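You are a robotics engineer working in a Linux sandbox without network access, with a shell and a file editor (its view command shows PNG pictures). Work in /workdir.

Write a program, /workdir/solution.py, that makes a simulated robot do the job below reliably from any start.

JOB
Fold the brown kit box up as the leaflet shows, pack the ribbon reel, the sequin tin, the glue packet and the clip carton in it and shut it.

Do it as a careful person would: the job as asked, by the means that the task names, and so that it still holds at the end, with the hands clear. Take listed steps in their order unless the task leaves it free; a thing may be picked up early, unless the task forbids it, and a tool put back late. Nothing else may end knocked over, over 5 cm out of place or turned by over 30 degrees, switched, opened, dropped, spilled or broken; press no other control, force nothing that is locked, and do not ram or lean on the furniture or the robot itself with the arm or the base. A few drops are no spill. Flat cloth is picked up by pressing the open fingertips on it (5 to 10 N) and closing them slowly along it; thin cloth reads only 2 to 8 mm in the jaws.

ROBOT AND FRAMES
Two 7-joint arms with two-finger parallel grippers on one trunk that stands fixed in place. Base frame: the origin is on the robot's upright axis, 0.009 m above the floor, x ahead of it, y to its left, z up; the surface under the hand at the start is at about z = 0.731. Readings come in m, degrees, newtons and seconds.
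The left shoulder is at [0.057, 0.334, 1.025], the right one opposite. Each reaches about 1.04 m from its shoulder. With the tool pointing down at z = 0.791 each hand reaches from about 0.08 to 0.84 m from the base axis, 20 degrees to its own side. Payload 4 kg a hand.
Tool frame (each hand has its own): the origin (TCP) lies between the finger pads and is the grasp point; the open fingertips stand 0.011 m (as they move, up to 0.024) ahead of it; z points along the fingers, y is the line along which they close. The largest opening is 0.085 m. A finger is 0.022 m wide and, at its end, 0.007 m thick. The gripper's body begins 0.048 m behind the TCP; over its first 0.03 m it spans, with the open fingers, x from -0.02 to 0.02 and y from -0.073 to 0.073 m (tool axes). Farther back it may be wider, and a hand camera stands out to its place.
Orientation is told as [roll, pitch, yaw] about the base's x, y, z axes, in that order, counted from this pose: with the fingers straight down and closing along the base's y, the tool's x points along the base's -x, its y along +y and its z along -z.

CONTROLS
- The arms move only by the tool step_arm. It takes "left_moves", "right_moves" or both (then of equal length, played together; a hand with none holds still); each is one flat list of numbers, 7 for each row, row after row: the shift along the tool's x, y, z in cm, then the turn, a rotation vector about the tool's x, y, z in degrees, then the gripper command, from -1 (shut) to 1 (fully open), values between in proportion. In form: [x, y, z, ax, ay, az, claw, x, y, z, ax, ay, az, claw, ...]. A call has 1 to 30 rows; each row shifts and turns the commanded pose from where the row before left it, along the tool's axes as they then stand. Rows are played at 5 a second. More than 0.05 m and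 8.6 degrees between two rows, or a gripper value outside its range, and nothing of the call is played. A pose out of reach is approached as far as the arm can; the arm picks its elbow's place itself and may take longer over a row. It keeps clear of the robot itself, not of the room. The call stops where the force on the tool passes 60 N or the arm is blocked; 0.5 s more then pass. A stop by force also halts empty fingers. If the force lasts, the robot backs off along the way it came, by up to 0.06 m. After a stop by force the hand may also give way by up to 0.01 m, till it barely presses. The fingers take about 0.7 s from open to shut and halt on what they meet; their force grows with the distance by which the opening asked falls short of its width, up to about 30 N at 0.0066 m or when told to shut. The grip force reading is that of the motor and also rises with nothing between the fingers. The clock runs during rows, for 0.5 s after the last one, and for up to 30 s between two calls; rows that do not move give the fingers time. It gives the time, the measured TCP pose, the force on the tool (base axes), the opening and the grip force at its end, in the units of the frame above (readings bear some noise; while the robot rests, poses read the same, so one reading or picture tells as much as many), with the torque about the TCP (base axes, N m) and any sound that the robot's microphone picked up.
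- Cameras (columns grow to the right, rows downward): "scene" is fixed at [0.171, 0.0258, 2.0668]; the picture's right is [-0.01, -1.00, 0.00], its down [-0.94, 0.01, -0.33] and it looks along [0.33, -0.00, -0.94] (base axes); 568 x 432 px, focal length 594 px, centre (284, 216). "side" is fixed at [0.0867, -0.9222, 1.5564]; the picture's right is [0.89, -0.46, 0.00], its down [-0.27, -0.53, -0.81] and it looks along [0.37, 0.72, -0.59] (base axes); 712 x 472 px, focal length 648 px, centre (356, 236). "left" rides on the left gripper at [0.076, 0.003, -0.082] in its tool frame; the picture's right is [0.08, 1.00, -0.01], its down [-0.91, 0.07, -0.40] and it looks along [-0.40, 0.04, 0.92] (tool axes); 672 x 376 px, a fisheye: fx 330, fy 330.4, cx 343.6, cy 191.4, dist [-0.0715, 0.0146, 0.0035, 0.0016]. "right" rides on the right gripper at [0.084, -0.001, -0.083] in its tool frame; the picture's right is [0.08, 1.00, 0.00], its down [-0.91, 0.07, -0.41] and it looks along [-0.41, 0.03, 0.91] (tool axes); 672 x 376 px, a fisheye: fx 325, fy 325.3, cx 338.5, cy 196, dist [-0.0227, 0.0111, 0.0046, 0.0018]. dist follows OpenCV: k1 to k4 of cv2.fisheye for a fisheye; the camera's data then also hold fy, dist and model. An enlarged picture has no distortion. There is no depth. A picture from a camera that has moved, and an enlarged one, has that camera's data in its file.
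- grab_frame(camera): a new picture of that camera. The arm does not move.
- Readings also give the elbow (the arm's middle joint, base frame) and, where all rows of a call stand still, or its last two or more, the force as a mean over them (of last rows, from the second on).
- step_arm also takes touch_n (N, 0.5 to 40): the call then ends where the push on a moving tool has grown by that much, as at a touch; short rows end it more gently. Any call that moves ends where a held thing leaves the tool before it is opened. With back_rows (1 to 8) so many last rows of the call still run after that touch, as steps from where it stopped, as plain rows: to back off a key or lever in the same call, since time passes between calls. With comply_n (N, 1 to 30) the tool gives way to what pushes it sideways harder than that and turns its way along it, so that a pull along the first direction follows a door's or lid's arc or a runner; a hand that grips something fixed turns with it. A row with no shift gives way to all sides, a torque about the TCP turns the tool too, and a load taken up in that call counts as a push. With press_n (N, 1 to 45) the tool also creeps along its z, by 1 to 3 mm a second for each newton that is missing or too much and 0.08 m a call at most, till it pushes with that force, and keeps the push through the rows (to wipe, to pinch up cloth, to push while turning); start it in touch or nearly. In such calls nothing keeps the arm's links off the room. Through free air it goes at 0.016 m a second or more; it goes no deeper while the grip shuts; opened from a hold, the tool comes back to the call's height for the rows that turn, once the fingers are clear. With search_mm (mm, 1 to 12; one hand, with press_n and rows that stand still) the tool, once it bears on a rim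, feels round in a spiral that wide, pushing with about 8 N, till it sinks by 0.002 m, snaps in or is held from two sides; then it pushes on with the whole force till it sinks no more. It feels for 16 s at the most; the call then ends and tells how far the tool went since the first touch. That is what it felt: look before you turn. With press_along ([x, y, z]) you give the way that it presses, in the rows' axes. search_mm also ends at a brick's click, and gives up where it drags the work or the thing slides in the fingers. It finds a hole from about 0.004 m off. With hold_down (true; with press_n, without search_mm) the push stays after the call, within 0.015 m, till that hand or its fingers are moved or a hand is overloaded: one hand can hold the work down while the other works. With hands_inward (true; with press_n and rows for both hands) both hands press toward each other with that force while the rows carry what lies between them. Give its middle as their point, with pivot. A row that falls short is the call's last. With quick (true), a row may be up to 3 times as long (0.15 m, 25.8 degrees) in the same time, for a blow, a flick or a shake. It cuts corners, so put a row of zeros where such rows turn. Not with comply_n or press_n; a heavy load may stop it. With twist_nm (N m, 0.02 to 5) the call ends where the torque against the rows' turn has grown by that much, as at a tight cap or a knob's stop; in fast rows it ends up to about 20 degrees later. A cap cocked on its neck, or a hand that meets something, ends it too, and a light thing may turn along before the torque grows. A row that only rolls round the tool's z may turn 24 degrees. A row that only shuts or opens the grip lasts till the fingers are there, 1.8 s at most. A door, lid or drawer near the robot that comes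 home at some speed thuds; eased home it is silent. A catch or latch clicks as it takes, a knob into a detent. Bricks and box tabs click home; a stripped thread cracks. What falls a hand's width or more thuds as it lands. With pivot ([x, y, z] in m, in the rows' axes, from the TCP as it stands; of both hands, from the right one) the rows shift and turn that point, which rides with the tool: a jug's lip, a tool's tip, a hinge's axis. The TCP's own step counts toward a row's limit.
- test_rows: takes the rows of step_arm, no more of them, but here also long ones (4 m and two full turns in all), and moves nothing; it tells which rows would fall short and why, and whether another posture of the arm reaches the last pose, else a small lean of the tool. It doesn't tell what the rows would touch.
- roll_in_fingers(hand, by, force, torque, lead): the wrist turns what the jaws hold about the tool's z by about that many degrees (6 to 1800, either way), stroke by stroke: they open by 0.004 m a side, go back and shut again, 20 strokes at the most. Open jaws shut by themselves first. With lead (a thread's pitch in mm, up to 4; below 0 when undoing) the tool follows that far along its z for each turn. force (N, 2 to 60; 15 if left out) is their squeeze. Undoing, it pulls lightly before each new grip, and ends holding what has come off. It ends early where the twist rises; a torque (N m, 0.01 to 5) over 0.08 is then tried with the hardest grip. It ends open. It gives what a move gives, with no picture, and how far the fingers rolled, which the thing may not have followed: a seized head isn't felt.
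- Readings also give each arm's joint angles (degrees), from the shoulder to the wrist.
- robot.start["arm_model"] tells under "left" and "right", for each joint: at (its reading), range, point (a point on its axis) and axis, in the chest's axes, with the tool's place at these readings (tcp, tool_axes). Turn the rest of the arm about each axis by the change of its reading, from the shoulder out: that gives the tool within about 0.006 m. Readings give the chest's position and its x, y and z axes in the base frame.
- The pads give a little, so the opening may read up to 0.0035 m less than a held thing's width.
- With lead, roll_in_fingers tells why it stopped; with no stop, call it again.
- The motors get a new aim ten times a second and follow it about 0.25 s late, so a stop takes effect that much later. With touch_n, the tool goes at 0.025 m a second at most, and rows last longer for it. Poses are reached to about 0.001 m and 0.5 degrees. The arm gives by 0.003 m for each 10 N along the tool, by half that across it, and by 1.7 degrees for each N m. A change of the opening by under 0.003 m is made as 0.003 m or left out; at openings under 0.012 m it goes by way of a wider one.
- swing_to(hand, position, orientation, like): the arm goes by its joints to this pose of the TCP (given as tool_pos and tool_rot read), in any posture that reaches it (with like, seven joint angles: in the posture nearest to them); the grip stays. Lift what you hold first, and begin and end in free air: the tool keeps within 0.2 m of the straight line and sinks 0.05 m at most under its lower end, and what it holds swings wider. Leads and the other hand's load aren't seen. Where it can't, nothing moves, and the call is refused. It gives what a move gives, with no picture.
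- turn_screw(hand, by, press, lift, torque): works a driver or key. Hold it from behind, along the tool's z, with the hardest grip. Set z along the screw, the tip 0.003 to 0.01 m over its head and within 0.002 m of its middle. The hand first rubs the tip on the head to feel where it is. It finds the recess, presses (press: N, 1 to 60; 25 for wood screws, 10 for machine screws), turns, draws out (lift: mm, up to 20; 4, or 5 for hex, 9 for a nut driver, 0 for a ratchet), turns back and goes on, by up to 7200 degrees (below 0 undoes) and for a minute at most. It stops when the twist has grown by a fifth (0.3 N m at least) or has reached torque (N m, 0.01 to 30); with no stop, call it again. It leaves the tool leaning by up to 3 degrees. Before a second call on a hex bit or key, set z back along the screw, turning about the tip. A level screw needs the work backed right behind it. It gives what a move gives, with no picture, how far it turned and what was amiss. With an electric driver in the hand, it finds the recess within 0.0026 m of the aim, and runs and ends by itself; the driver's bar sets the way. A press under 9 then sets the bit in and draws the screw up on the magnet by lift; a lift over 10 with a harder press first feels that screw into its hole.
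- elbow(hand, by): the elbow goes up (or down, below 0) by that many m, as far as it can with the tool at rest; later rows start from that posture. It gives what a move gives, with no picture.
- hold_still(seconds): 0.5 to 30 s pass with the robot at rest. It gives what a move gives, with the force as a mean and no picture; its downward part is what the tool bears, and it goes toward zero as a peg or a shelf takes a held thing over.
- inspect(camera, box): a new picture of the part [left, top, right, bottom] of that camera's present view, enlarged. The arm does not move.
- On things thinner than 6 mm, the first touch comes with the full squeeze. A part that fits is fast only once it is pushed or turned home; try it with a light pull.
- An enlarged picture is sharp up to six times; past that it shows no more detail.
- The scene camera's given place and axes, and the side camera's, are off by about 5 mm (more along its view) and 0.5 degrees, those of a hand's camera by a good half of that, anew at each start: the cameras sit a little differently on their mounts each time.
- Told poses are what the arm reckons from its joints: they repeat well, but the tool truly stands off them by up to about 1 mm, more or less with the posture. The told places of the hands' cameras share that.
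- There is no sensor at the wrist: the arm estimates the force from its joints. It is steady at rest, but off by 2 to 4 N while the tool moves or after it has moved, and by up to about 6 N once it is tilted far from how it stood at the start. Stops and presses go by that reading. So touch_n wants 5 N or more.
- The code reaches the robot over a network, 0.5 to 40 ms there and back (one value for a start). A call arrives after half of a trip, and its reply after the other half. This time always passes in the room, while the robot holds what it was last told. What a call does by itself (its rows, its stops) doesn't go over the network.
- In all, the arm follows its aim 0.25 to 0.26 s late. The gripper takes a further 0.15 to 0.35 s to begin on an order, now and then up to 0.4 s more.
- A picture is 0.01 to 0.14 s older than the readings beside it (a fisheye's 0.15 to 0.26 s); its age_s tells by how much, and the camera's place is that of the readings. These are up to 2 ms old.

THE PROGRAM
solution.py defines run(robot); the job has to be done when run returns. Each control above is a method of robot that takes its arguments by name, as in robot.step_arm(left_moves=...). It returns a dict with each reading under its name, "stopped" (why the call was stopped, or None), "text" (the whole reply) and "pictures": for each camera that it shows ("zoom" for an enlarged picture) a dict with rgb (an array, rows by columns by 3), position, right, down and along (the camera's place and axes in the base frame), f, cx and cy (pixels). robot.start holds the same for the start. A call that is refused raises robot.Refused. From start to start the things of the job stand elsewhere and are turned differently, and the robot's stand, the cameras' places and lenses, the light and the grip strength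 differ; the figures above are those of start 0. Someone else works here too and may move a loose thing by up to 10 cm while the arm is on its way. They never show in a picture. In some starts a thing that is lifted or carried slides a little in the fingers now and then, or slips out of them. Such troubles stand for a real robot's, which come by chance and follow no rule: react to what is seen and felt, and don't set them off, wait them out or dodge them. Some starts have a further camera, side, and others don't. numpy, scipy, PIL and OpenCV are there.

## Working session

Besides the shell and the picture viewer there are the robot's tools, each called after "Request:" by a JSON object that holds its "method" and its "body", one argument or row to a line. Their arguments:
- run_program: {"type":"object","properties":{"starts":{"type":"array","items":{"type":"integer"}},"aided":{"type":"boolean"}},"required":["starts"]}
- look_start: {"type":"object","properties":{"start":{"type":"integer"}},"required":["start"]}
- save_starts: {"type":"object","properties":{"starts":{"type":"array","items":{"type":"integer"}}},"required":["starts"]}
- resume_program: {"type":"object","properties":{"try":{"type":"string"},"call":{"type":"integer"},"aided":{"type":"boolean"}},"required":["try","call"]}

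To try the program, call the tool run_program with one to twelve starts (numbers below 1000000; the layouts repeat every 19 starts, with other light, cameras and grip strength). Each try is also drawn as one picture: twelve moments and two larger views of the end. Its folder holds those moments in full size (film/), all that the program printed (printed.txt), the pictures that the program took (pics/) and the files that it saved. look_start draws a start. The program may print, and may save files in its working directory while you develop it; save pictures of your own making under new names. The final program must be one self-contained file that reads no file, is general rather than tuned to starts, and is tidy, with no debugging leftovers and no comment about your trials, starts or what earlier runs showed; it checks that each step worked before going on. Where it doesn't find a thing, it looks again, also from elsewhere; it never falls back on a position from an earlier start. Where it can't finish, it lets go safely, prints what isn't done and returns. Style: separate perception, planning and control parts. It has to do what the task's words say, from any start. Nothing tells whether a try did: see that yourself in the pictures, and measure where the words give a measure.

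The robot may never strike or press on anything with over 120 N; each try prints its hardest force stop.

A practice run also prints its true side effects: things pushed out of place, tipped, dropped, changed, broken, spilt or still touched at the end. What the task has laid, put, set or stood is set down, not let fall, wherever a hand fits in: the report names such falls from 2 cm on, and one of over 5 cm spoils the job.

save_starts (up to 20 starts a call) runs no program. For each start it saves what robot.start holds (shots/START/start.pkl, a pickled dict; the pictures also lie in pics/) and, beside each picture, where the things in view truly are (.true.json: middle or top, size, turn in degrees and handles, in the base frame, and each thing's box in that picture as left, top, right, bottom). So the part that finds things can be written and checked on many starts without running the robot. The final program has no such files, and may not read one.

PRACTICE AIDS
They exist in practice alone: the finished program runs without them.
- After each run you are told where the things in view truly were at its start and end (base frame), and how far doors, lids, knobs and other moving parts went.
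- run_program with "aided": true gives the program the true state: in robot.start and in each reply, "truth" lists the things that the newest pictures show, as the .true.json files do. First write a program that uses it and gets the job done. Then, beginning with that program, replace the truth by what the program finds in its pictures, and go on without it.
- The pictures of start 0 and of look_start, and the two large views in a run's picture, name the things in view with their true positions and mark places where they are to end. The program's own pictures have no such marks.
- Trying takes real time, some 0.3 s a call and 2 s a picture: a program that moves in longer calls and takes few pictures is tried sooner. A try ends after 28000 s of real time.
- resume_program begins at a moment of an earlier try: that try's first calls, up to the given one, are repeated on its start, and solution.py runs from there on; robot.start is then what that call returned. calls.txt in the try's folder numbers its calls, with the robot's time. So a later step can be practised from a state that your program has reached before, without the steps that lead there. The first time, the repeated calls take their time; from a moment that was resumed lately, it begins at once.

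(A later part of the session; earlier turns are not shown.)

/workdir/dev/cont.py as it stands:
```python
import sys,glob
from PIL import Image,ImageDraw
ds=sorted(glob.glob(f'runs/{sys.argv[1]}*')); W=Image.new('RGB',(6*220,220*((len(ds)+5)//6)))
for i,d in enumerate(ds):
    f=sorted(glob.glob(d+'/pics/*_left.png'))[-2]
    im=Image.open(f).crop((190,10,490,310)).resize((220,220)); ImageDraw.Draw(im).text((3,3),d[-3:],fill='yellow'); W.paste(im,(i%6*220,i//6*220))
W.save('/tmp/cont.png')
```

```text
truly, parts that move: brown kit box lid flap turns from 90 (shut) to 0 (open) degrees: 0 at the start, 0 to 106.2 on the way, 84.9 at the end; brown kit box left lid wing turns from 90 (shut) to 0 (open) degrees: 0 at the start, 0 to 165.8 on the way, 98.1 at the end; brown kit box lid turns from 90 (shut) to 0 (open) degrees: 0 at the start, -0.3 to 94.8 on the way, 94.8 at the end; brown kit box right lid wing turns from 90 (shut) to 0 (open) degrees: 0 at the start, 0 to 165.3 on the way, 97.9 at the end; brown kit box right front ear turns from 90 (shut) to 0 (open) degrees: -0 at the start, -13 to 153.7 on the way, 89.6 at the end; brown kit box back wall turns from 90 (shut) to 0 (open) degrees: -0 at the start, -1.1 to 90.5 on the way, 87.6 at the end; brown kit box left back ear turns from 90 (shut) to 0 (open) degrees: 0 at the start, -11.6 to 151.1 on the way, 89.4 at the end; brown kit box right side turns from 90 (shut) to 0 (open) degrees: 0 at the start, 0 to 140.7 on the way, 89.7 at the end
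The box is folded, packed and shut.

start 253: the program ran to its end; ended at 637 s after 359 calls; force stops 0; side effects: none; picture: runs/088_start253/film.png
truly, at the start (base frame, m): brown kit box middle [0.571, 0.144, 0.742], turned 169.0 degrees; ribbon reel middle [0.495, 0.44, 0.749], turned -92.0 degrees; brown kit box inside top [0.571, 0.142, 0.743], turned 169.0 degrees; sequin tin middle [0.611, 0.382, 0.75], turned -69.0 degrees; glue packet middle [0.43, -0.262, 0.75], turned -115.0 degrees; clip carton middle [0.603, -0.318, 0.749], turned -106.0 degrees; brown kit box lid middle [0.53, -0.068, 0.742], turned to 0.0 degrees (shut 90.0, open 0.0); brown kit box lid flap middle [0.51, -0.167, 0.742], turned to 0.0 degrees (shut 90.0, open 0.0); brown kit box left lid wing middle [0.623, -0.09, 0.742], turned to 0.0 degrees (shut 90.0, open 0.0); brown kit box right lid wing middle [0.435, -0.053, 0.742], turned to 0.0 degrees (shut 90.0, open 0.0); brown kit box back wall middle [0.55, 0.035, 0.742], turned to -0.0 degrees (shut 90.0, open 0.0); brown kit box left back ear middle [0.653, 0.016, 0.742], turned to 0.0 degrees (shut 90.0, open 0.0); brown kit box right back ear middle [0.446, 0.056, 0.742], turned to 0.0 degrees (shut 90.0, open 0.0); brown kit box right front ear middle [0.489, 0.275, 0.742], turned to -0.0 degrees (shut 90.0, open 0.0); brown kit box right side middle [0.467, 0.164, 0.742], turned to 0.0 degrees (shut 90.0, open 0.0); brown kit box front wall middle [0.592, 0.253, 0.742], turned to -0.0 degrees (shut 90.0, open 0.0)
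truly, at the end (base frame, m): brown kit box middle [0.503, 0.125, 0.742], turned 177.0 degrees; ribbon reel middle [0.471, 0.148, 0.752], turned -63.0 degrees; brown kit box inside top [0.503, 0.123, 0.743], turned 177.0 degrees; sequin tin middle [0.534, 0.145, 0.753], turned -39.0 degrees; glue packet middle [0.471, 0.083, 0.753], turned -93.0 degrees; clip carton middle [0.532, 0.079, 0.752], turned -93.0 degrees; brown kit box wall top middle [0.507, 0.208, 0.79], turned to 91.1 degrees (shut 90.0, open 0.0); brown kit box front wall middle [0.508, 0.211, 0.766], turned to 89.4 degrees (shut 90.0, open 0.0); brown kit box inner wall middle [0.507, 0.204, 0.766], turned to 88.1 degrees (shut 90.0, open 0.0); brown kit box lid flap middle [0.507, 0.2, 0.764], turned to 85.9 degrees (shut 90.0, open 0.0); brown kit box right front ear middle [0.455, 0.211, 0.766], turned to 89.6 degrees (shut 90.0, open 0.0); brown kit box left front ear middle [0.56, 0.205, 0.766], turned to 89.6 degrees (shut 90.0, open 0.0); brown kit box lid middle [0.502, 0.118, 0.786], turned to 94.0 degrees (shut 90.0, open 0.0); brown kit box right lid wing middle [0.429, 0.125, 0.768], turned to 98.7 degrees (shut 90.0, open 0.0); brown kit box right side middle [0.421, 0.129, 0.766], turned to 89.5 degrees (shut 90.0, open 0.0); brown kit box left lid wing middle [0.577, 0.117, 0.768], turned to 97.7 degrees (shut 90.0, open 0.0)
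truly, parts that move: brown kit box lid turns from 90 (shut) to 0 (open) degrees: 0 at the start, -0.1 to 94 on the way, 94 at the end; brown kit box lid flap turns from 90 (shut) to 0 (open) degrees: 0 at the start, 0 to 109 on the way, 85.9 at the end; brown kit box left lid wing turns from 90 (shut) to 0 (open) degrees: 0 at the start, 0 to 165.2 on the way, 97.7 at the end; brown kit box right lid wing turns from 90 (shut) to 0 (open) degrees: 0 at the start, 0 to 166.6 on the way, 98.7 at the end; brown kit box back wall turns from 90 (shut) to 0 (open) degrees: -0 at the start, -0.1 to 90.5 on the way, 88.4 at the end; brown kit box left back ear turns from 90 (shut) to 0 (open) degrees: 0 at the start, -10.9 to 153.7 on the way, 89.5 at the end; brown kit box right back ear turns from 90 (shut) to 0 (open) degrees: 0 at the start, -13.3 to 152.3 on the way, 89.5 at the end; brown kit box right front ear turns from 90 (shut) to 0 (open) degrees: -0 at the start, -13.3 to 153.3 on the way, 89.6 at the end
The box is folded, packed and shut.

start 254: the program ran to its end; ended at 590 s after 324 calls; force stops 0; side effects: none; picture: runs/088_start254/film.png
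truly, at the start (base frame, m): brown kit box middle [0.478, 0.134, 0.743], turned 170.0 degrees; ribbon reel middle [0.378, 0.349, 0.751], turned -88.0 degrees; brown kit box inside top [0.478, 0.132, 0.744], turned 170.0 degrees; sequin tin middle [0.514, 0.401, 0.751], turned -102.0 degrees; glue packet middle [0.433, -0.349, 0.752], turned -99.0 degrees; clip carton middle [0.496, -0.291, 0.75], turned -112.0 degrees; brown kit box inner wall middle [0.507, 0.296, 0.743], turned to 0.0 degrees (shut 90.0, open 0.0); brown kit box wall top middle [0.502, 0.27, 0.743], turned to -0.0 degrees (shut 90.0, open 0.0); brown kit box front wall middle [0.497, 0.243, 0.743], turned to -0.0 degrees (shut 90.0, open 0.0); brown kit box left front ear middle [0.602, 0.226, 0.743], turned to -0.0 degrees (shut 90.0, open 0.0); brown kit box right front ear middle [0.394, 0.263, 0.743], turned to -0.0 degrees (shut 90.0, open 0.0); brown kit box lid middle [0.44, -0.079, 0.743], turned to 0.0 degrees (shut 90.0, open 0.0); brown kit box left lid wing middle [0.534, -0.099, 0.743], turned to 0.0 degrees (shut 90.0, open 0.0); brown kit box back wall middle [0.459, 0.025, 0.743], turned to -0.0 degrees (shut 90.0, open 0.0); brown kit box right lid wing middle [0.345, -0.066, 0.743], turned to 0.0 degrees (shut 90.0, open 0.0); brown kit box lid flap middle [0.422, -0.179, 0.743], turned to 0.0 degrees (shut 90.0, open 0.0)
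truly, at the end (base frame, m): brown kit box middle [0.478, 0.136, 0.743], turned 170.0 degrees; ribbon reel middle [0.449, 0.162, 0.754], turned -57.0 degrees; brown kit box inside top [0.478, 0.134, 0.744], turned 170.0 degrees; sequin tin middle [0.512, 0.151, 0.754], turned -72.0 degrees; glue packet middle [0.443, 0.099, 0.755], turned -100.0 degrees; clip carton middle [0.501, 0.087, 0.753], turned -100.0 degrees; brown kit box wall top middle [0.492, 0.218, 0.791], turned to 91.1 degrees (shut 90.0, open 0.0); brown kit box front wall middle [0.493, 0.221, 0.767], turned to 89.4 degrees (shut 90.0, open 0.0); brown kit box inner wall middle [0.492, 0.214, 0.767], turned to 88.1 degrees (shut 90.0, open 0.0); brown kit box lid flap middle [0.491, 0.21, 0.765], turned to 84.9 degrees (shut 90.0, open 0.0); brown kit box left front ear middle [0.544, 0.209, 0.767], turned to 89.6 degrees (shut 90.0, open 0.0); brown kit box right front ear middle [0.441, 0.227, 0.767], turned to 89.6 degrees (shut 90.0, open 0.0); brown kit box lid middle [0.477, 0.129, 0.787], turned to 94.8 degrees (shut 90.0, open 0.0); brown kit box left side middle [0.558, 0.122, 0.767], turned to 89.6 degrees (shut 90.0, open 0.0); brown kit box right side middle [0.397, 0.15, 0.767], turned to 89.6 degrees (shut 90.0, open 0.0); brown kit box left lid wing middle [0.55, 0.118, 0.769], turned to 97.5 degrees (shut 90.0, open 0.0)
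truly, parts that move: brown kit box inner wall turns from 90 (shut) to 0 (open) degrees: 0 at the start, 0 to 119.1 on the way, 88.1 at the end; brown kit box wall top turns from 90 (shut) to 0 (open) degrees: -0 at the start, -0.2 to 92.1 on the way, 91.1 at the end; brown kit box front wall turns from 90 (shut) to 0 (open) degrees: -0 at the start, -0.1 to 91.6 on the way, 89.4 at the end; brown kit box left front ear turns from 90 (shut) to 0 (open) degrees: -0 at the start, -10 to 155.3 on the way, 89.6 at the end; brown kit box right front ear turns from 90 (shut) to 0 (open) degrees: -0 at the start, -13.2 to 153.2 on the way, 89.6 at the end; brown kit box lid turns from 90 (shut) to 0 (open) degrees: 0 at the start, 0 to 94.8 on the way, 94.8 at the end; brown kit box left lid wing turns from 90 (shut) to 0 (open) degrees: 0 at the start, 0 to 164.8 on the way, 97.5 at the end; brown kit box back wall turns from 90 (shut) to 0 (open) degrees: -0 at the start, -0.1 to 90.5 on the way, 87.6 at the end
The box is folded, packed and shut.

start 255: the program ran to its end; ended at 625 s after 359 calls; force stops 0; side effects: none; picture: runs/088_start255/film.png
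truly, at the start (base frame, m): brown kit box middle [0.495, 0.039, 0.74], turned 172.0 degrees; ribbon reel middle [0.504, 0.297, 0.748], turned -71.0 degrees; brown kit box inside top [0.494, 0.037, 0.742], turned 172.0 degrees; sequin tin middle [0.57, 0.335, 0.749], turned -51.0 degrees; glue packet middle [0.51, -0.346, 0.749], turned -110.0 degrees; clip carton middle [0.681, -0.387, 0.748], turned -143.0 degrees; brown kit box lid middle [0.466, -0.176, 0.74], turned to -0.0 degrees (shut 90.0, open 0.0); brown kit box left lid wing middle [0.56, -0.192, 0.74], turned to 0.0 degrees (shut 90.0, open 0.0); brown kit box wall top middle [0.513, 0.175, 0.74], turned to -0.0 degrees (shut 90.0, open 0.0); brown kit box front wall middle [0.509, 0.148, 0.74], turned to -0.0 degrees (shut 90.0, open 0.0); brown kit box inner wall middle [0.517, 0.202, 0.74], turned to 0.0 degrees (shut 90.0, open 0.0); brown kit box lid flap middle [0.453, -0.276, 0.74], turned to 0.0 degrees (shut 90.0, open 0.0); brown kit box back wall middle [0.48, -0.071, 0.74], turned to -0.0 degrees (shut 90.0, open 0.0); brown kit box left back ear middle [0.585, -0.085, 0.74], turned to 0.0 degrees (shut 90.0, open 0.0); brown kit box left front ear middle [0.614, 0.136, 0.74], turned to -0.0 degrees (shut 90.0, open 0.0); brown kit box right lid wing middle [0.371, -0.166, 0.74], turned to 0.0 degrees (shut 90.0, open 0.0)
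truly, at the end (base frame, m): brown kit box middle [0.553, 0.073, 0.74], turned 179.0 degrees; ribbon reel middle [0.521, 0.094, 0.751], turned -56.0 degrees; brown kit box inside top [0.553, 0.071, 0.742], turned 179.0 degrees; sequin tin middle [0.586, 0.092, 0.752], turned -21.0 degrees; glue packet middle [0.523, 0.031, 0.752], turned -91.0 degrees; clip carton middle [0.583, 0.022, 0.751], turned -90.0 degrees; brown kit box wall top middle [0.554, 0.157, 0.788], turned to 91.0 degrees (shut 90.0, open 0.0); brown kit box front wall middle [0.554, 0.16, 0.765], turned to 89.4 degrees (shut 90.0, open 0.0); brown kit box inner wall middle [0.554, 0.153, 0.765], turned to 88.2 degrees (shut 90.0, open 0.0); brown kit box lid flap middle [0.554, 0.148, 0.762], turned to 85.0 degrees (shut 90.0, open 0.0); brown kit box left front ear middle [0.607, 0.156, 0.765], turned to 89.6 degrees (shut 90.0, open 0.0); brown kit box right front ear middle [0.502, 0.158, 0.765], turned to 89.6 degrees (shut 90.0, open 0.0); brown kit box lid middle [0.553, 0.066, 0.785], turned to 94.7 degrees (shut 90.0, open 0.0); brown kit box left lid wing middle [0.627, 0.067, 0.767], turned to 98.7 degrees (shut 90.0, open 0.0); brown kit box left side middle [0.634, 0.072, 0.765], turned to 89.6 degrees (shut 90.0, open 0.0); brown kit box right side middle [0.471, 0.075, 0.765], turned to 89.6 degrees (shut 90.0, open 0.0)
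truly, parts that move: brown kit box lid turns from 90 (shut) to 0 (open) degrees: -0 at the start, -0.1 to 94.7 on the way, 94.7 at the end; brown kit box left lid wing turns from 90 (shut) to 0 (open) degrees: 0 at the start, 0 to 166.9 on the way, 98.7 at the end; brown kit box wall top turns from 90 (shut) to 0 (open) degrees: -0 at the start, -0.1 to 92 on the way, 91 at the end; brown kit box front wall turns from 90 (shut) to 0 (open) degrees: -0 at the start, -0.1 to 91.3 on the way, 89.4 at the end; brown kit box inner wall turns from 90 (shut) to 0 (open) degrees: 0 at the start, 0 to 117.9 on the way, 88.2 at the end; brown kit box lid flap turns from 90 (shut) to 0 (open) degrees: 0 at the start, 0 to 107.1 on the way, 85 at the end; brown kit box back wall turns from 90 (shut) to 0 (open) degrees: -0 at the start, -0.2 to 90.5 on the way, 87.7 at the end; brown kit box left back ear turns from 90 (shut) to 0 (open) degrees: 0 at the start, -9.7 to 151.5 on the way, 89.4 at the end
The box is folded, packed and shut.

start 256: the program ran to its end; ended at 622 s after 350 calls; force stops 0; side effects: none; picture: runs/088_start256/film.png
truly, at the start (base frame, m): brown kit box middle [0.525, 0.09, 0.736], turned 174.0 degrees; ribbon reel middle [0.485, 0.348, 0.744], turned -104.0 degrees; brown kit box inside top [0.524, 0.088, 0.738], turned 174.0 degrees; sequin tin middle [0.612, 0.324, 0.745], turned -134.0 degrees; glue packet middle [0.431, -0.284, 0.745], turned -98.0 degrees; clip carton middle [0.517, -0.34, 0.744], turned -92.0 degrees; brown kit box lid middle [0.503, -0.125, 0.736], turned to 0.0 degrees (shut 90.0, open 0.0); brown kit box inner wall middle [0.541, 0.254, 0.736], turned to 0.0 degrees (shut 90.0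, open 0.0); brown kit box wall top middle [0.538, 0.228, 0.736], turned to -0.0 degrees (shut 90.0, open 0.0); brown kit box left lid wing middle [0.598, -0.138, 0.736], turned to 0.0 degrees (shut 90.0, open 0.0); brown kit box lid flap middle [0.493, -0.226, 0.736], turned to 0.0 degrees (shut 90.0, open 0.0); brown kit box front wall middle [0.536, 0.2, 0.736], turned to -0.0 degrees (shut 90.0, open 0.0); brown kit box right front ear middle [0.431, 0.212, 0.736], turned to -0.0 degrees (shut 90.0, open 0.0); brown kit box right lid wing middle [0.407, -0.119, 0.736], turned to 0.0 degrees (shut 90.0, open 0.0); brown kit box back wall middle [0.513, -0.02, 0.736], turned to -0.0 degrees (shut 90.0, open 0.0); brown kit box left front ear middle [0.641, 0.191, 0.736], turned to -0.0 degrees (shut 90.0, open 0.0)
truly, at the end (base frame, m): brown kit box middle [0.479, 0.11, 0.736], turned -176.0 degrees; ribbon reel middle [0.445, 0.128, 0.747], turned -74.0 degrees; brown kit box inside top [0.479, 0.108, 0.738], turned -176.0 degrees; sequin tin middle [0.508, 0.133, 0.748], turned -104.0 degrees; glue packet middle [0.452, 0.065, 0.748], turned -86.0 degrees; clip carton middle [0.513, 0.069, 0.747], turned -85.0 degrees; brown kit box wall top middle [0.472, 0.193, 0.784], turned to 91.4 degrees (shut 90.0, open 0.0); brown kit box front wall middle [0.472, 0.196, 0.761], turned to 89.4 degrees (shut 90.0, open 0.0); brown kit box inner wall middle [0.473, 0.189, 0.761], turned to 87.7 degrees (shut 90.0, open 0.0); brown kit box lid flap middle [0.473, 0.185, 0.758], turned to 85.9 degrees (shut 90.0, open 0.0); brown kit box left front ear middle [0.525, 0.197, 0.761], turned to 89.6 degrees (shut 90.0, open 0.0); brown kit box right front ear middle [0.42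, 0.189, 0.761], turned to 89.6 degrees (shut 90.0, open 0.0); brown kit box lid middle [0.479, 0.103, 0.781], turned to 94.0 degrees (shut 90.0, open 0.0); brown kit box right lid wing middle [0.405, 0.1, 0.763], turned to 98.7 degrees (shut 90.0, open 0.0); brown kit box left lid wing middle [0.554, 0.111, 0.763], turned to 97.0 degrees (shut 90.0, open 0.0); brown kit box left side middle [0.56, 0.116, 0.761], turned to 89.6 degrees (shut 90.0, open 0.0)
truly, parts that move: brown kit box lid turns from 90 (shut) to 0 (open) degrees: 0 at the start, 0 to 94 on the way, 94 at the end; brown kit box inner wall turns from 90 (shut) to 0 (open) degrees: 0 at the start, 0 to 117.7 on the way, 87.7 at the end; brown kit box wall top turns from 90 (shut) to 0 (open) degrees: -0 at the start, -0.1 to 92.6 on the way, 91.4 at the end; brown kit box left lid wing turns from 90 (shut) to 0 (open) degrees: 0 at the start, 0 to 164 on the way, 97 at the end; brown kit box lid flap turns from 90 (shut) to 0 (open) degrees: 0 at the start, 0 to 108.3 on the way, 85.9 at the end; brown kit box front wall turns from 90 (shut) to 0 (open) degrees: -0 at the start, -0.1 to 91.2 on the way, 89.4 at the end; brown kit box right front ear turns from 90 (shut) to 0 (open) degrees: -0 at the start, -12.1 to 153.8 on the way, 89.6 at the end; brown kit box right lid wing turns from 90 (shut) to 0 (open) degrees: 0 at the start, 0 to 166.7 on the way, 98.7 at the end
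The box is folded, packed and shut.

start 257: the program ran to its end; ended at 616 s after 349 calls; force stops 0; side effects: none; picture: runs/088_start257/film.png
truly, at the start (base frame, m): brown kit box middle [0.458, 0.04, 0.735], turned -169.0 degrees; ribbon reel middle [0.376, 0.302, 0.742], turned -94.0 degrees; brown kit box inside top [0.459, 0.039, 0.737], turned -169.0 degrees; sequin tin middle [0.474, 0.297, 0.744], turned -74.0 degrees; glue packet middle [0.438, -0.36, 0.744], turned -56.0 degrees; clip carton middle [0.518, -0.384, 0.742], turned -125.0 degrees; brown kit box left front ear middle [0.541, 0.17, 0.735], turned to -0.0 degrees (shut 90.0, open 0.0); brown kit box front wall middle [0.438, 0.149, 0.735], turned to -0.0 degrees (shut 90.0, open 0.0); brown kit box wall top middle [0.433, 0.176, 0.735], turned to -0.0 degrees (shut 90.0, open 0.0); brown kit box lid middle [0.498, -0.172, 0.735], turned to 0.0 degrees (shut 90.0, open 0.0); brown kit box left side middle [0.562, 0.06, 0.735], turned to 0.0 degrees (shut 90.0, open 0.0); brown kit box inner wall middle [0.428, 0.203, 0.735], turned to 0.0 degrees (shut 90.0, open 0.0); brown kit box left lid wing middle [0.593, -0.158, 0.735], turned to 0.0 degrees (shut 90.0, open 0.0); brown kit box lid flap middle [0.517, -0.271, 0.735], turned to 0.0 degrees (shut 90.0, open 0.0); brown kit box right lid wing middle [0.405, -0.193, 0.735], turned to 0.0 degrees (shut 90.0, open 0.0); brown kit box back wall middle [0.479, -0.068, 0.735], turned to -0.0 degrees (shut 90.0, open 0.0)
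truly, at the end (base frame, m): brown kit box middle [0.423, 0.04, 0.735], turned -167.0 degrees; ribbon reel middle [0.386, 0.052, 0.745], turned -65.0 degrees; brown kit box inside top [0.423, 0.038, 0.737], turned -167.0 degrees; sequin tin middle [0.449, 0.066, 0.747], turned -45.0 degrees; glue packet middle [0.404, -0.009, 0.747], turned -77.0 degrees; clip carton middle [0.462, 0.004, 0.745], turned -78.0 degrees; brown kit box wall top middle [0.405, 0.121, 0.783], turned to 89.5 degrees (shut 90.0, open 0.0); brown kit box front wall middle [0.404, 0.124, 0.759], turned to 89.4 degrees (shut 90.0, open 0.0); brown kit box inner wall middle [0.406, 0.117, 0.76], turned to 89.6 degrees (shut 90.0, open 0.0); brown kit box lid flap middle [0.407, 0.113, 0.757], turned to 86.2 degrees (shut 90.0, open 0.0); brown kit box right front ear middle [0.354, 0.11, 0.759], turned to 89.6 degrees (shut 90.0, open 0.0); brown kit box left front ear middle [0.456, 0.132, 0.759], turned to 89.6 degrees (shut 90.0, open 0.0); brown kit box lid middle [0.424, 0.034, 0.78], turned to 93.7 degrees (shut 90.0, open 0.0); brown kit box right lid wing middle [0.351, 0.02, 0.761], turned to 98.6 degrees (shut 90.0, open 0.0); brown kit box right side middle [0.343, 0.022, 0.759], turned to 89.5 degrees (shut 90.0, open 0.0); brown kit box left lid wing middle [0.497, 0.052, 0.761], turned to 96.1 degrees (shut 90.0, open 0.0)
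truly, parts that move: brown kit box left front ear turns from 90 (shut) to 0 (open) degrees: -0 at the start, -10.1 to 155.5 on the way, 89.6 at the end; brown kit box front wall turns from 90 (shut) to 0 (open) degrees: -0 at the start, -0.1 to 91.9 on the way, 89.4 at the end; brown kit box wall top turns from 90 (shut) to 0 (open) degrees: -0 at the start, -0 to 90.7 on the way, 89.5 at the end; brown kit box lid turns from 90 (shut) to 0 (open) degrees: 0 at the start, -0.1 to 93.7 on the way, 93.7 at the end; brown kit box left side turns from 90 (shut) to 0 (open) degrees: 0 at the start, 0 to 139.4 on the way, 89.5 at the end; brown kit box inner wall turns from 90 (shut) to 0 (open) degrees: 0 at the start, 0 to 117.3 on the way, 89.6 at the end; brown kit box left lid wing turns from 90 (shut) to 0 (open) degrees: 0 at the start, 0 to 162.5 on the way, 96.1 at the end; brown kit box lid flap turns from 90 (shut) to 0 (open) degrees: 0 at the start, 0 to 109.4 on the way, 86.2 at the end
The box is folded, packed and shut.

start 258: the program ran to its end; ended at 657 s after 386 calls; force stops 0; side effects: none; picture: runs/088_start258/film.png
truly, at the start (base frame, m): brown kit box middle [0.513, 0.107, 0.736], turned -178.0 degrees; ribbon reel middle [0.486, 0.347, 0.744], turned -60.0 degrees; brown kit box inside top [0.513, 0.105, 0.738], turned -178.0 degrees; sequin tin middle [0.589, 0.344, 0.744], turned -87.0 degrees; glue packet middle [0.527, -0.273, 0.745], turned -79.0 degrees; clip carton middle [0.693, -0.331, 0.744], turned -130.0 degrees; brown kit box front wall middle [0.509, 0.218, 0.736], turned to -0.0 degrees (shut 90.0, open 0.0); brown kit box wall top middle [0.507, 0.245, 0.736], turned to -0.0 degrees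 (shut 90.0, open 0.0); brown kit box inner wall middle [0.506, 0.272, 0.736], turned to 0.0 degrees (shut 90.0, open 0.0); brown kit box right front ear middle [0.403, 0.215, 0.736], turned to -0.0 degrees (shut 90.0, open 0.0); brown kit box lid middle [0.521, -0.109, 0.736], turned to 0.0 degrees (shut 90.0, open 0.0); brown kit box lid flap middle [0.525, -0.21, 0.736], turned to 0.0 degrees (shut 90.0, open 0.0); brown kit box left front ear middle [0.614, 0.224, 0.736], turned to -0.0 degrees (shut 90.0, open 0.0); brown kit box right lid wing middle [0.426, -0.116, 0.736], turned to 0.0 degrees (shut 90.0, open 0.0); brown kit box left lid wing middle [0.617, -0.108, 0.736], turned to 0.0 degrees (shut 90.0, open 0.0); brown kit box right side middle [0.407, 0.103, 0.736], turned to 0.0 degrees (shut 90.0, open 0.0)
truly, at the end (base frame, m): brown kit box middle [0.509, 0.116, 0.736], turned -171.0 degrees; ribbon reel middle [0.474, 0.13, 0.747], turned -31.0 degrees; brown kit box inside top [0.509, 0.114, 0.738], turned -171.0 degrees; sequin tin middle [0.537, 0.14, 0.747], turned -57.0 degrees; glue packet middle [0.487, 0.07, 0.748], turned -81.0 degrees; brown kit box wall top middle [0.496, 0.198, 0.784], turned to 91.2 degrees (shut 90.0, open 0.0); brown kit box front wall middle [0.496, 0.202, 0.76], turned to 89.4 degrees (shut 90.0, open 0.0); brown kit box inner wall middle [0.497, 0.195, 0.76], turned to 87.9 degrees (shut 90.0, open 0.0); brown kit box lid flap middle [0.497, 0.19, 0.758], turned to 85.8 degrees (shut 90.0, open 0.0); brown kit box right front ear middle [0.444, 0.19, 0.76], turned to 89.6 degrees (shut 90.0, open 0.0); brown kit box left front ear middle [0.548, 0.206, 0.76], turned to 89.6 degrees (shut 90.0, open 0.0);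 brown kit box lid middle [0.51, 0.109, 0.781], turned to 94.0 degrees (shut 90.0, open 0.0); brown kit box right lid wing middle [0.437, 0.1, 0.762], turned to 99.1 degrees (shut 90.0, open 0.0); brown kit box right side middle [0.428, 0.103, 0.76], turned to 89.5 degrees (shut 90.0, open 0.0); brown kit box left lid wing middle [0.584, 0.123, 0.762], turned to 96.7 degrees (shut 90.0, open 0.0); brown kit box left side middle [0.59, 0.128, 0.76], turned to 89.5 degrees (shut 90.0, open 0.0)
truly, parts that move: brown kit box front wall turns from 90 (shut) to 0 (open) degrees: -0 at the start, -0.1 to 91.5 on the way, 89.4 at the end; brown kit box wall top turns from 90 (shut) to 0 (open) degrees: -0 at the start, -0 to 92.5 on the way, 91.2 at the end; brown kit box inner wall turns from 90 (shut) to 0 (open) degrees: 0 at the start, 0 to 116.7 on the way, 87.9 at the end; brown kit box right front ear turns from 90 (shut) to 0 (open) degrees: -0 at the start, -11.9 to 154 on the way, 89.6 at the end; brown kit box lid turns from 90 (shut) to 0 (open) degrees: 0 at the start, 0 to 94 on the way, 94 at the end; brown kit box lid flap turns from 90 (shut) to 0 (open) degrees: 0 at the start, 0 to 110.6 on the way, 85.8 at the end; brown kit box left front ear turns from 90 (shut) to 0 (open) degrees: -0 at the start, -10.3 to 155.2 on the way, 89.6 at the end; brown kit box right lid wing turns from 90 (shut) to 0 (open) degrees: 0 at the start, 0 to 167.4 on the way, 99.1 at the end
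The box is folded, packed and shut.

start 259: the program ran to its end; ended at 660 s after 374 calls; force stops 0; side effects: none; picture: runs/088_start259/film.png
truly, at the start (base frame, m): brown kit box middle [0.586, 0.027, 0.732], turned -179.0 degrees; ribbon reel middle [0.523, 0.307, 0.739], turned -99.0 degrees; brown kit box inside top [0.586, 0.025, 0.734], turned -179.0 degrees; sequin tin middle [0.608, 0.289, 0.74], turned -94.0 degrees; glue packet middle [0.522, -0.372, 0.741], turned -75.0 degrees; clip carton middle [0.608, -0.402, 0.74], turned -85.0 degrees; brown kit box right front ear middle [0.478, 0.137, 0.732], turned to -0.0 degrees (shut 90.0, open 0.0); brown kit box inner wall middle [0.583, 0.192, 0.732], turned to 0.0 degrees (shut 90.0, open 0.0); brown kit box lid flap middle [0.593, -0.29, 0.732], turned to 0.0 degrees (shut 90.0, open 0.0); brown kit box wall top middle [0.583, 0.165, 0.732], turned to -0.0 degrees (shut 90.0, open 0.0); brown kit box front wall middle [0.584, 0.138, 0.732], turned to -0.0 degrees (shut 90.0, open 0.0); brown kit box right lid wing middle [0.496, -0.195, 0.732], turned to 0.0 degrees (shut 90.0, open 0.0); brown kit box lid middle [0.591, -0.189, 0.732], turned to 0.0 degrees (shut 90.0, open 0.0); brown kit box right side middle [0.481, 0.025, 0.732], turned to 0.0 degrees (shut 90.0, open 0.0); brown kit box left front ear middle [0.689, 0.142, 0.732], turned to -0.0 degrees (shut 90.0, open 0.0); brown kit box left lid wing middle [0.687, -0.19, 0.732], turned to 0.0 degrees (shut 90.0, open 0.0)
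truly, at the end (base frame, m): brown kit box middle [0.53, 0.03, 0.732], turned -171.0 degrees; ribbon reel middle [0.493, 0.044, 0.742], turned -42.0 degrees; brown kit box inside top [0.53, 0.028, 0.734], turned -171.0 degrees; sequin tin middle [0.557, 0.054, 0.743], turned -64.0 degrees; glue packet middle [0.507, -0.018, 0.744], turned -81.0 degrees; clip carton middle [0.567, -0.008, 0.743], turned -81.0 degrees; brown kit box wall top middle [0.517, 0.112, 0.78], turned to 90.3 degrees (shut 90.0, open 0.0); brown kit box front wall middle [0.516, 0.115, 0.756], turned to 89.4 degrees (shut 90.0, open 0.0); brown kit box inner wall middle [0.517, 0.108, 0.756], turned to 88.8 degrees (shut 90.0, open 0.0); brown kit box lid flap middle [0.518, 0.104, 0.754], turned to 84.9 degrees (shut 90.0, open 0.0); brown kit box right front ear middle [0.465, 0.104, 0.756], turned to 89.6 degrees (shut 90.0, open 0.0); brown kit box left front ear middle [0.568, 0.12, 0.756], turned to 89.6 degrees (shut 90.0, open 0.0); brown kit box lid middle [0.531, 0.023, 0.777], turned to 94.8 degrees (shut 90.0, open 0.0); brown kit box right side middle [0.449, 0.017, 0.756], turned to 89.6 degrees (shut 90.0, open 0.0); brown kit box right lid wing middle [0.457, 0.013, 0.758], turned to 98.5 degrees (shut 90.0, open 0.0); brown kit box left side middle [0.61, 0.042, 0.756], turned to 89.6 degrees (shut 90.0, open 0.0)
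truly, parts that move: brown kit box right front ear turns from 90 (shut) to 0 (open) degrees: -0 at the start, -10.8 to 154.2 on the way, 89.6 at the end; brown kit box inner wall turns from 90 (shut) to 0 (open) degrees: 0 at the start, 0 to 119.4 on the way, 88.8 at the end; brown kit box lid flap turns from 90 (shut) to 0 (open) degrees: 0 at the start, 0 to 109.4 on the way, 84.9 at the end; brown kit box wall top turns from 90 (shut) to 0 (open) degrees: -0 at the start, -0 to 91.6 on the way, 90.3 at the end; brown kit box front wall turns from 90 (shut) to 0 (open) degrees: -0 at the start, -0.1 to 91.8 on the way, 89.4 at the end; brown kit box right lid wing turns from 90 (shut) to 0 (open) degrees: 0 at the start, 0 to 166.5 on the way, 98.5 at the end; brown kit box lid turns from 90 (shut) to 0 (open) degrees: 0 at the start, 0 to 94.8 on the way, 94.8 at the end; brown kit box right side turns from 90 (shut) to 0 (open) degrees: 0 at the start, 0 to 139.7 on the way, 89.6 at the end
The ribbon reel slipped out of the fingers.
The box is folded, packed and shut.

start 260: the program ran to its end; ended at 640 s after 361 calls; force stops 0; side effects: none; picture: runs/088_start260/film.png
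truly, at the start (base frame, m): brown kit box middle [0.373, -0.049, 0.748], turned 175.0 degrees; ribbon reel middle [0.38, 0.196, 0.756], turned -91.0 degrees; brown kit box inside top [0.373, -0.05, 0.749], turned 175.0 degrees; sequin tin middle [0.483, 0.193, 0.756], turned -134.0 degrees; glue packet middle [0.317, -0.467, 0.756], turned -84.0 degrees; clip carton middle [0.434, -0.461, 0.755], turned -71.0 degrees; brown kit box left lid wing middle [0.45, -0.275, 0.748], turned to 0.0 degrees (shut 90.0, open 0.0); brown kit box left front ear middle [0.487, 0.055, 0.748], turned to -0.0 degrees (shut 90.0, open 0.0); brown kit box wall top middle [0.384, 0.089, 0.748], turned to -0.0 degrees (shut 90.0, open 0.0); brown kit box front wall middle [0.382, 0.062, 0.748], turned to -0.0 degrees (shut 90.0, open 0.0); brown kit box lid middle [0.355, -0.264, 0.748], turned to 0.0 degrees (shut 90.0, open 0.0); brown kit box inner wall middle [0.386, 0.116, 0.748], turned to 0.0 degrees (shut 90.0, open 0.0); brown kit box lid flap middle [0.347, -0.365, 0.748], turned to 0.0 degrees (shut 90.0, open 0.0); brown kit box left back ear middle [0.469, -0.167, 0.748], turned to 0.0 degrees (shut 90.0, open 0.0); brown kit box left side middle [0.478, -0.057, 0.748], turned to 0.0 degrees (shut 90.0, open 0.0); brown kit box back wall middle [0.364, -0.159, 0.748], turned to -0.0 degrees (shut 90.0, open 0.0)
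truly, at the end (base frame, m): brown kit box middle [0.464, 0.071, 0.748], turned 164.0 degrees; ribbon reel middle [0.438, 0.1, 0.759], turned -61.0 degrees; brown kit box inside top [0.464, 0.069, 0.749], turned 164.0 degrees; sequin tin middle [0.5, 0.083, 0.759], turned -44.0 degrees; glue packet middle [0.425, 0.037, 0.759], turned -105.0 degrees; clip carton middle [0.482, 0.02, 0.758], turned 75.0 degrees; brown kit box wall top middle [0.486, 0.151, 0.796], turned to 91.3 degrees (shut 90.0, open 0.0); brown kit box front wall middle [0.487, 0.155, 0.772], turned to 89.4 degrees (shut 90.0, open 0.0); brown kit box inner wall middle [0.485, 0.148, 0.772], turned to 87.9 degrees (shut 90.0, open 0.0); brown kit box lid flap middle [0.484, 0.144, 0.77], turned to 86.5 degrees (shut 90.0, open 0.0); brown kit box right front ear middle [0.436, 0.165, 0.772], turned to 89.6 degrees (shut 90.0, open 0.0); brown kit box left front ear middle [0.537, 0.137, 0.772], turned to 89.6 degrees (shut 90.0, open 0.0); brown kit box lid middle [0.462, 0.065, 0.793], turned to 93.4 degrees (shut 90.0, open 0.0); tumbler middle [0.5, 0.422, 0.792], turned -113.0 degrees; brown kit box right lid wing middle [0.391, 0.087, 0.774], turned to 98.4 degrees (shut 90.0, open 0.0); brown kit box left lid wing middle [0.535, 0.048, 0.774], turned to 96.9 degrees (shut 90.0, open 0.0)
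truly, parts that move: brown kit box left lid wing turns from 90 (shut) to 0 (open) degrees: 0 at the start, 0 to 163.8 on the way, 96.9 at the end; brown kit box left front ear turns from 90 (shut) to 0 (open) degrees: -0 at the start, -7.4 to 155.6 on the way, 89.6 at the end; brown kit box wall top turns from 90 (shut) to 0 (open) degrees: -0 at the start, -0 to 92.2 on the way, 91.3 at the end; brown kit box front wall turns from 90 (shut) to 0 (open) degrees: -0 at the start, -0.1 to 92.1 on the way, 89.4 at the end; brown kit box lid turns from 90 (shut) to 0 (open) degrees: 0 at the start, -0.4 to 93.4 on the way, 93.4 at the end; brown kit box inner wall turns from 90 (shut) to 0 (open) degrees: 0 at the start, 0 to 116.5 on the way, 87.9 at the end; brown kit box lid flap turns from 90 (shut) to 0 (open) degrees: 0 at the start, 0 to 108.4 on the way, 86.5 at the end; brown kit box left back ear turns from 90 (shut) to 0 (open) degrees: 0 at the start, -7.3 to 152.9 on the way, 89.5 at the end
The box is folded, packed and shut.

start 264: the program ran to its end; ended at 626 s after 360 calls; force stops 0; side effects: none; picture: runs/088_start264/film.png
truly, at the start (base frame, m): brown kit box middle [0.443, 0.017, 0.743], turned 167.0 degrees; ribbon reel middle [0.374, 0.291, 0.751], turned -83.0 degrees; brown kit box inside top [0.443, 0.015, 0.745], turned 167.0 degrees; sequin tin middle [0.505, 0.226, 0.752], turned -45.0 degrees; glue packet middle [0.392, -0.389, 0.751], turned -73.0 degrees; clip carton middle [0.492, -0.356, 0.75], turned -74.0 degrees; brown kit box inner wall middle [0.48, 0.178, 0.743], turned to 0.0 degrees (shut 90.0, open 0.0); brown kit box wall top middle [0.474, 0.152, 0.743], turned to -0.0 degrees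 (shut 90.0, open 0.0); brown kit box front wall middle [0.468, 0.125, 0.743], turned to -0.0 degrees (shut 90.0, open 0.0); brown kit box left lid wing middle [0.488, -0.218, 0.743], turned to 0.0 degrees (shut 90.0, open 0.0); brown kit box right front ear middle [0.365, 0.15, 0.743], turned to -0.0 degrees (shut 90.0, open 0.0); brown kit box left front ear middle [0.571, 0.103, 0.743], turned to -0.0 degrees (shut 90.0, open 0.0); brown kit box lid flap middle [0.373, -0.293, 0.743], turned to 0.0 degrees (shut 90.0, open 0.0); brown kit box lid middle [0.396, -0.194, 0.743], turned to 0.0 degrees (shut 90.0, open 0.0); brown kit box left back ear middle [0.522, -0.114, 0.743], turned to 0.0 degrees (shut 90.0, open 0.0); brown kit box right side middle [0.34, 0.04, 0.743], turned to 0.0 degrees (shut 90.0, open 0.0)
truly, at the end (base frame, m): brown kit box middle [0.463, 0.071, 0.743], turned 176.0 degrees; brown kit box inside top [0.463, 0.07, 0.745], turned 176.0 degrees; sequin tin middle [0.495, 0.089, 0.755], turned -15.0 degrees; glue packet middle [0.431, 0.03, 0.754], turned -94.0 degrees; clip carton middle [0.491, 0.026, 0.753], turned -94.0 degrees; brown kit box wall top middle [0.469, 0.155, 0.791], turned to 91.8 degrees (shut 90.0, open 0.0); brown kit box front wall middle [0.469, 0.158, 0.768], turned to 89.4 degrees (shut 90.0, open 0.0); brown kit box inner wall middle [0.468, 0.151, 0.768], turned to 87.3 degrees (shut 90.0, open 0.0); brown kit box lid flap middle [0.468, 0.147, 0.765], turned to 85.9 degrees (shut 90.0, open 0.0); brown kit box left front ear middle [0.521, 0.151, 0.768], turned to 89.6 degrees (shut 90.0, open 0.0); brown kit box right front ear middle [0.416, 0.158, 0.768], turned to 89.6 degrees (shut 90.0, open 0.0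); brown kit box lid middle [0.462, 0.065, 0.788], turned to 94.0 degrees (shut 90.0, open 0.0); brown kit box left lid wing middle [0.537, 0.062, 0.77], turned to 96.9 degrees (shut 90.0, open 0.0); brown kit box left side middle [0.544, 0.066, 0.768], turned to 89.5 degrees (shut 90.0, open 0.0); brown kit box right lid wing middle [0.388, 0.073, 0.77], turned to 97.7 degrees (shut 90.0, open 0.0); brown kit box right side middle [0.381, 0.077, 0.768], turned to 89.6 degrees (shut 90.0, open 0.0)
truly, parts that move: brown kit box inner wall turns from 90 (shut) to 0 (open) degrees: 0 at the start, 0 to 118 on the way, 87.3 at the end; brown kit box wall top turns from 90 (shut) to 0 (open) degrees: -0 at the start, -0.3 to 92.8 on the way, 91.8 at the end; brown kit box front wall turns from 90 (shut) to 0 (open) degrees: -0 at the start, -0.1 to 91.6 on the way, 89.4 at the end; brown kit box left lid wing turns from 90 (shut) to 0 (open) degrees: 0 at the start, 0 to 163.9 on the way, 96.9 at the end; brown kit box right front ear turns from 90 (shut) to 0 (open) degrees: -0 at the start, -12.4 to 154.1 on the way, 89.6 at the end; brown kit box left front ear turns from 90 (shut) to 0 (open) degrees: -0 at the start, -9.4 to 155.3 on the way, 89.6 at the end; brown kit box lid flap turns from 90 (shut) to 0 (open) degrees: 0 at the start, 0 to 110.9 on the way, 85.9 at the end; brown kit box lid turns from 90 (shut) to 0 (open) degrees: 0 at the start, 0 to 94 on the way, 94 at the end
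The box is folded, packed and shut.
```

```bash
cd /workdir; python3 dev/cont.py 088; cmp solution.py runs/088_start264/solution.py && echo SAME; python3 -m pyflakes solution.py 2>&1 | head -3; grep -n -E "open\(|truth|pickle|imwrite" solution.py; python3 - <<'EOF'
import glob
from PIL import Image,ImageDraw
o=Image.new('RGB',(1280,750))
for i,d in enumerate(sorted(glob.glob('runs/088_*'))):
    im=Image.open(d+'/film.png').crop((988,400,1252,600)).resize((320,250),Image.LANCZOS); ImageDraw.Draw(im).text((270,4),d[-3:],fill='yellow'); o.paste(im,(i%4*320,i//4*250))
o.save('/tmp/ends.png')
EOF
```

```text
SAME
python3.13: No module named pyflakes
```

View /tmp/cont.png

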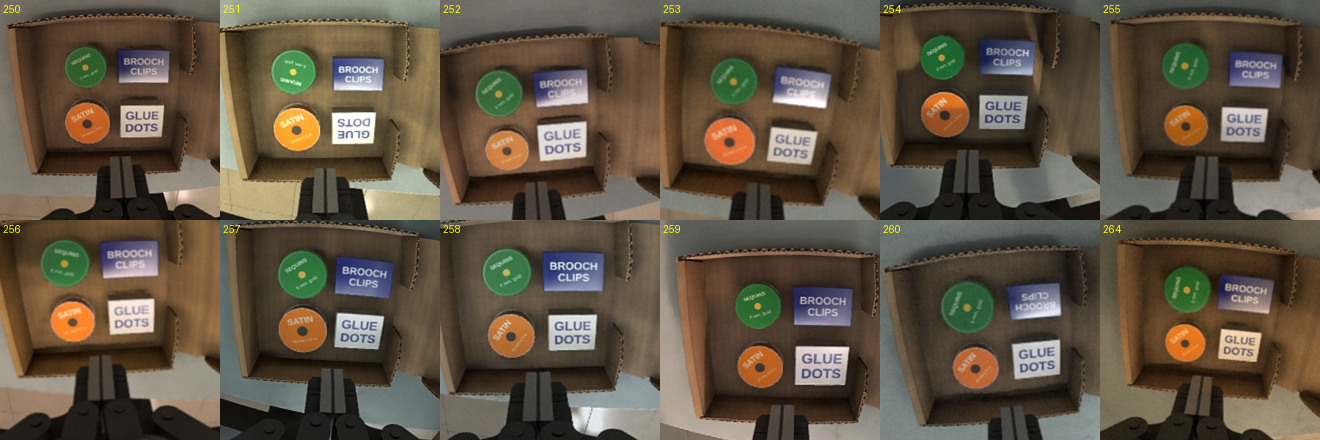

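View /tmp/ends.png

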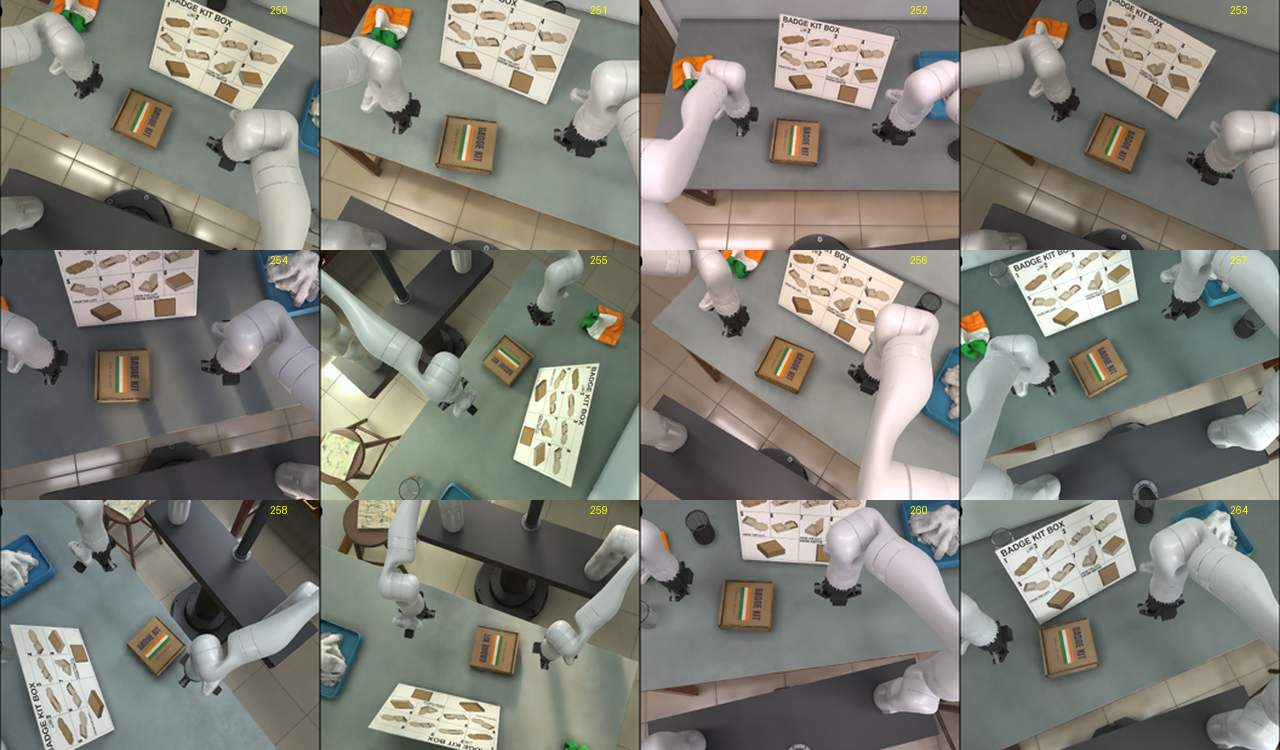

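```bash
cd /workdir && cmp solution.py runs/088_start264/solution.py && echo "same as the last tried version" && python3 -m py_compile solution.py && echo compiles && grep -nE "open\(|imwrite|imread|pickle|truth" solution.py | head
```

```text
same as the last tried version
compiles
```

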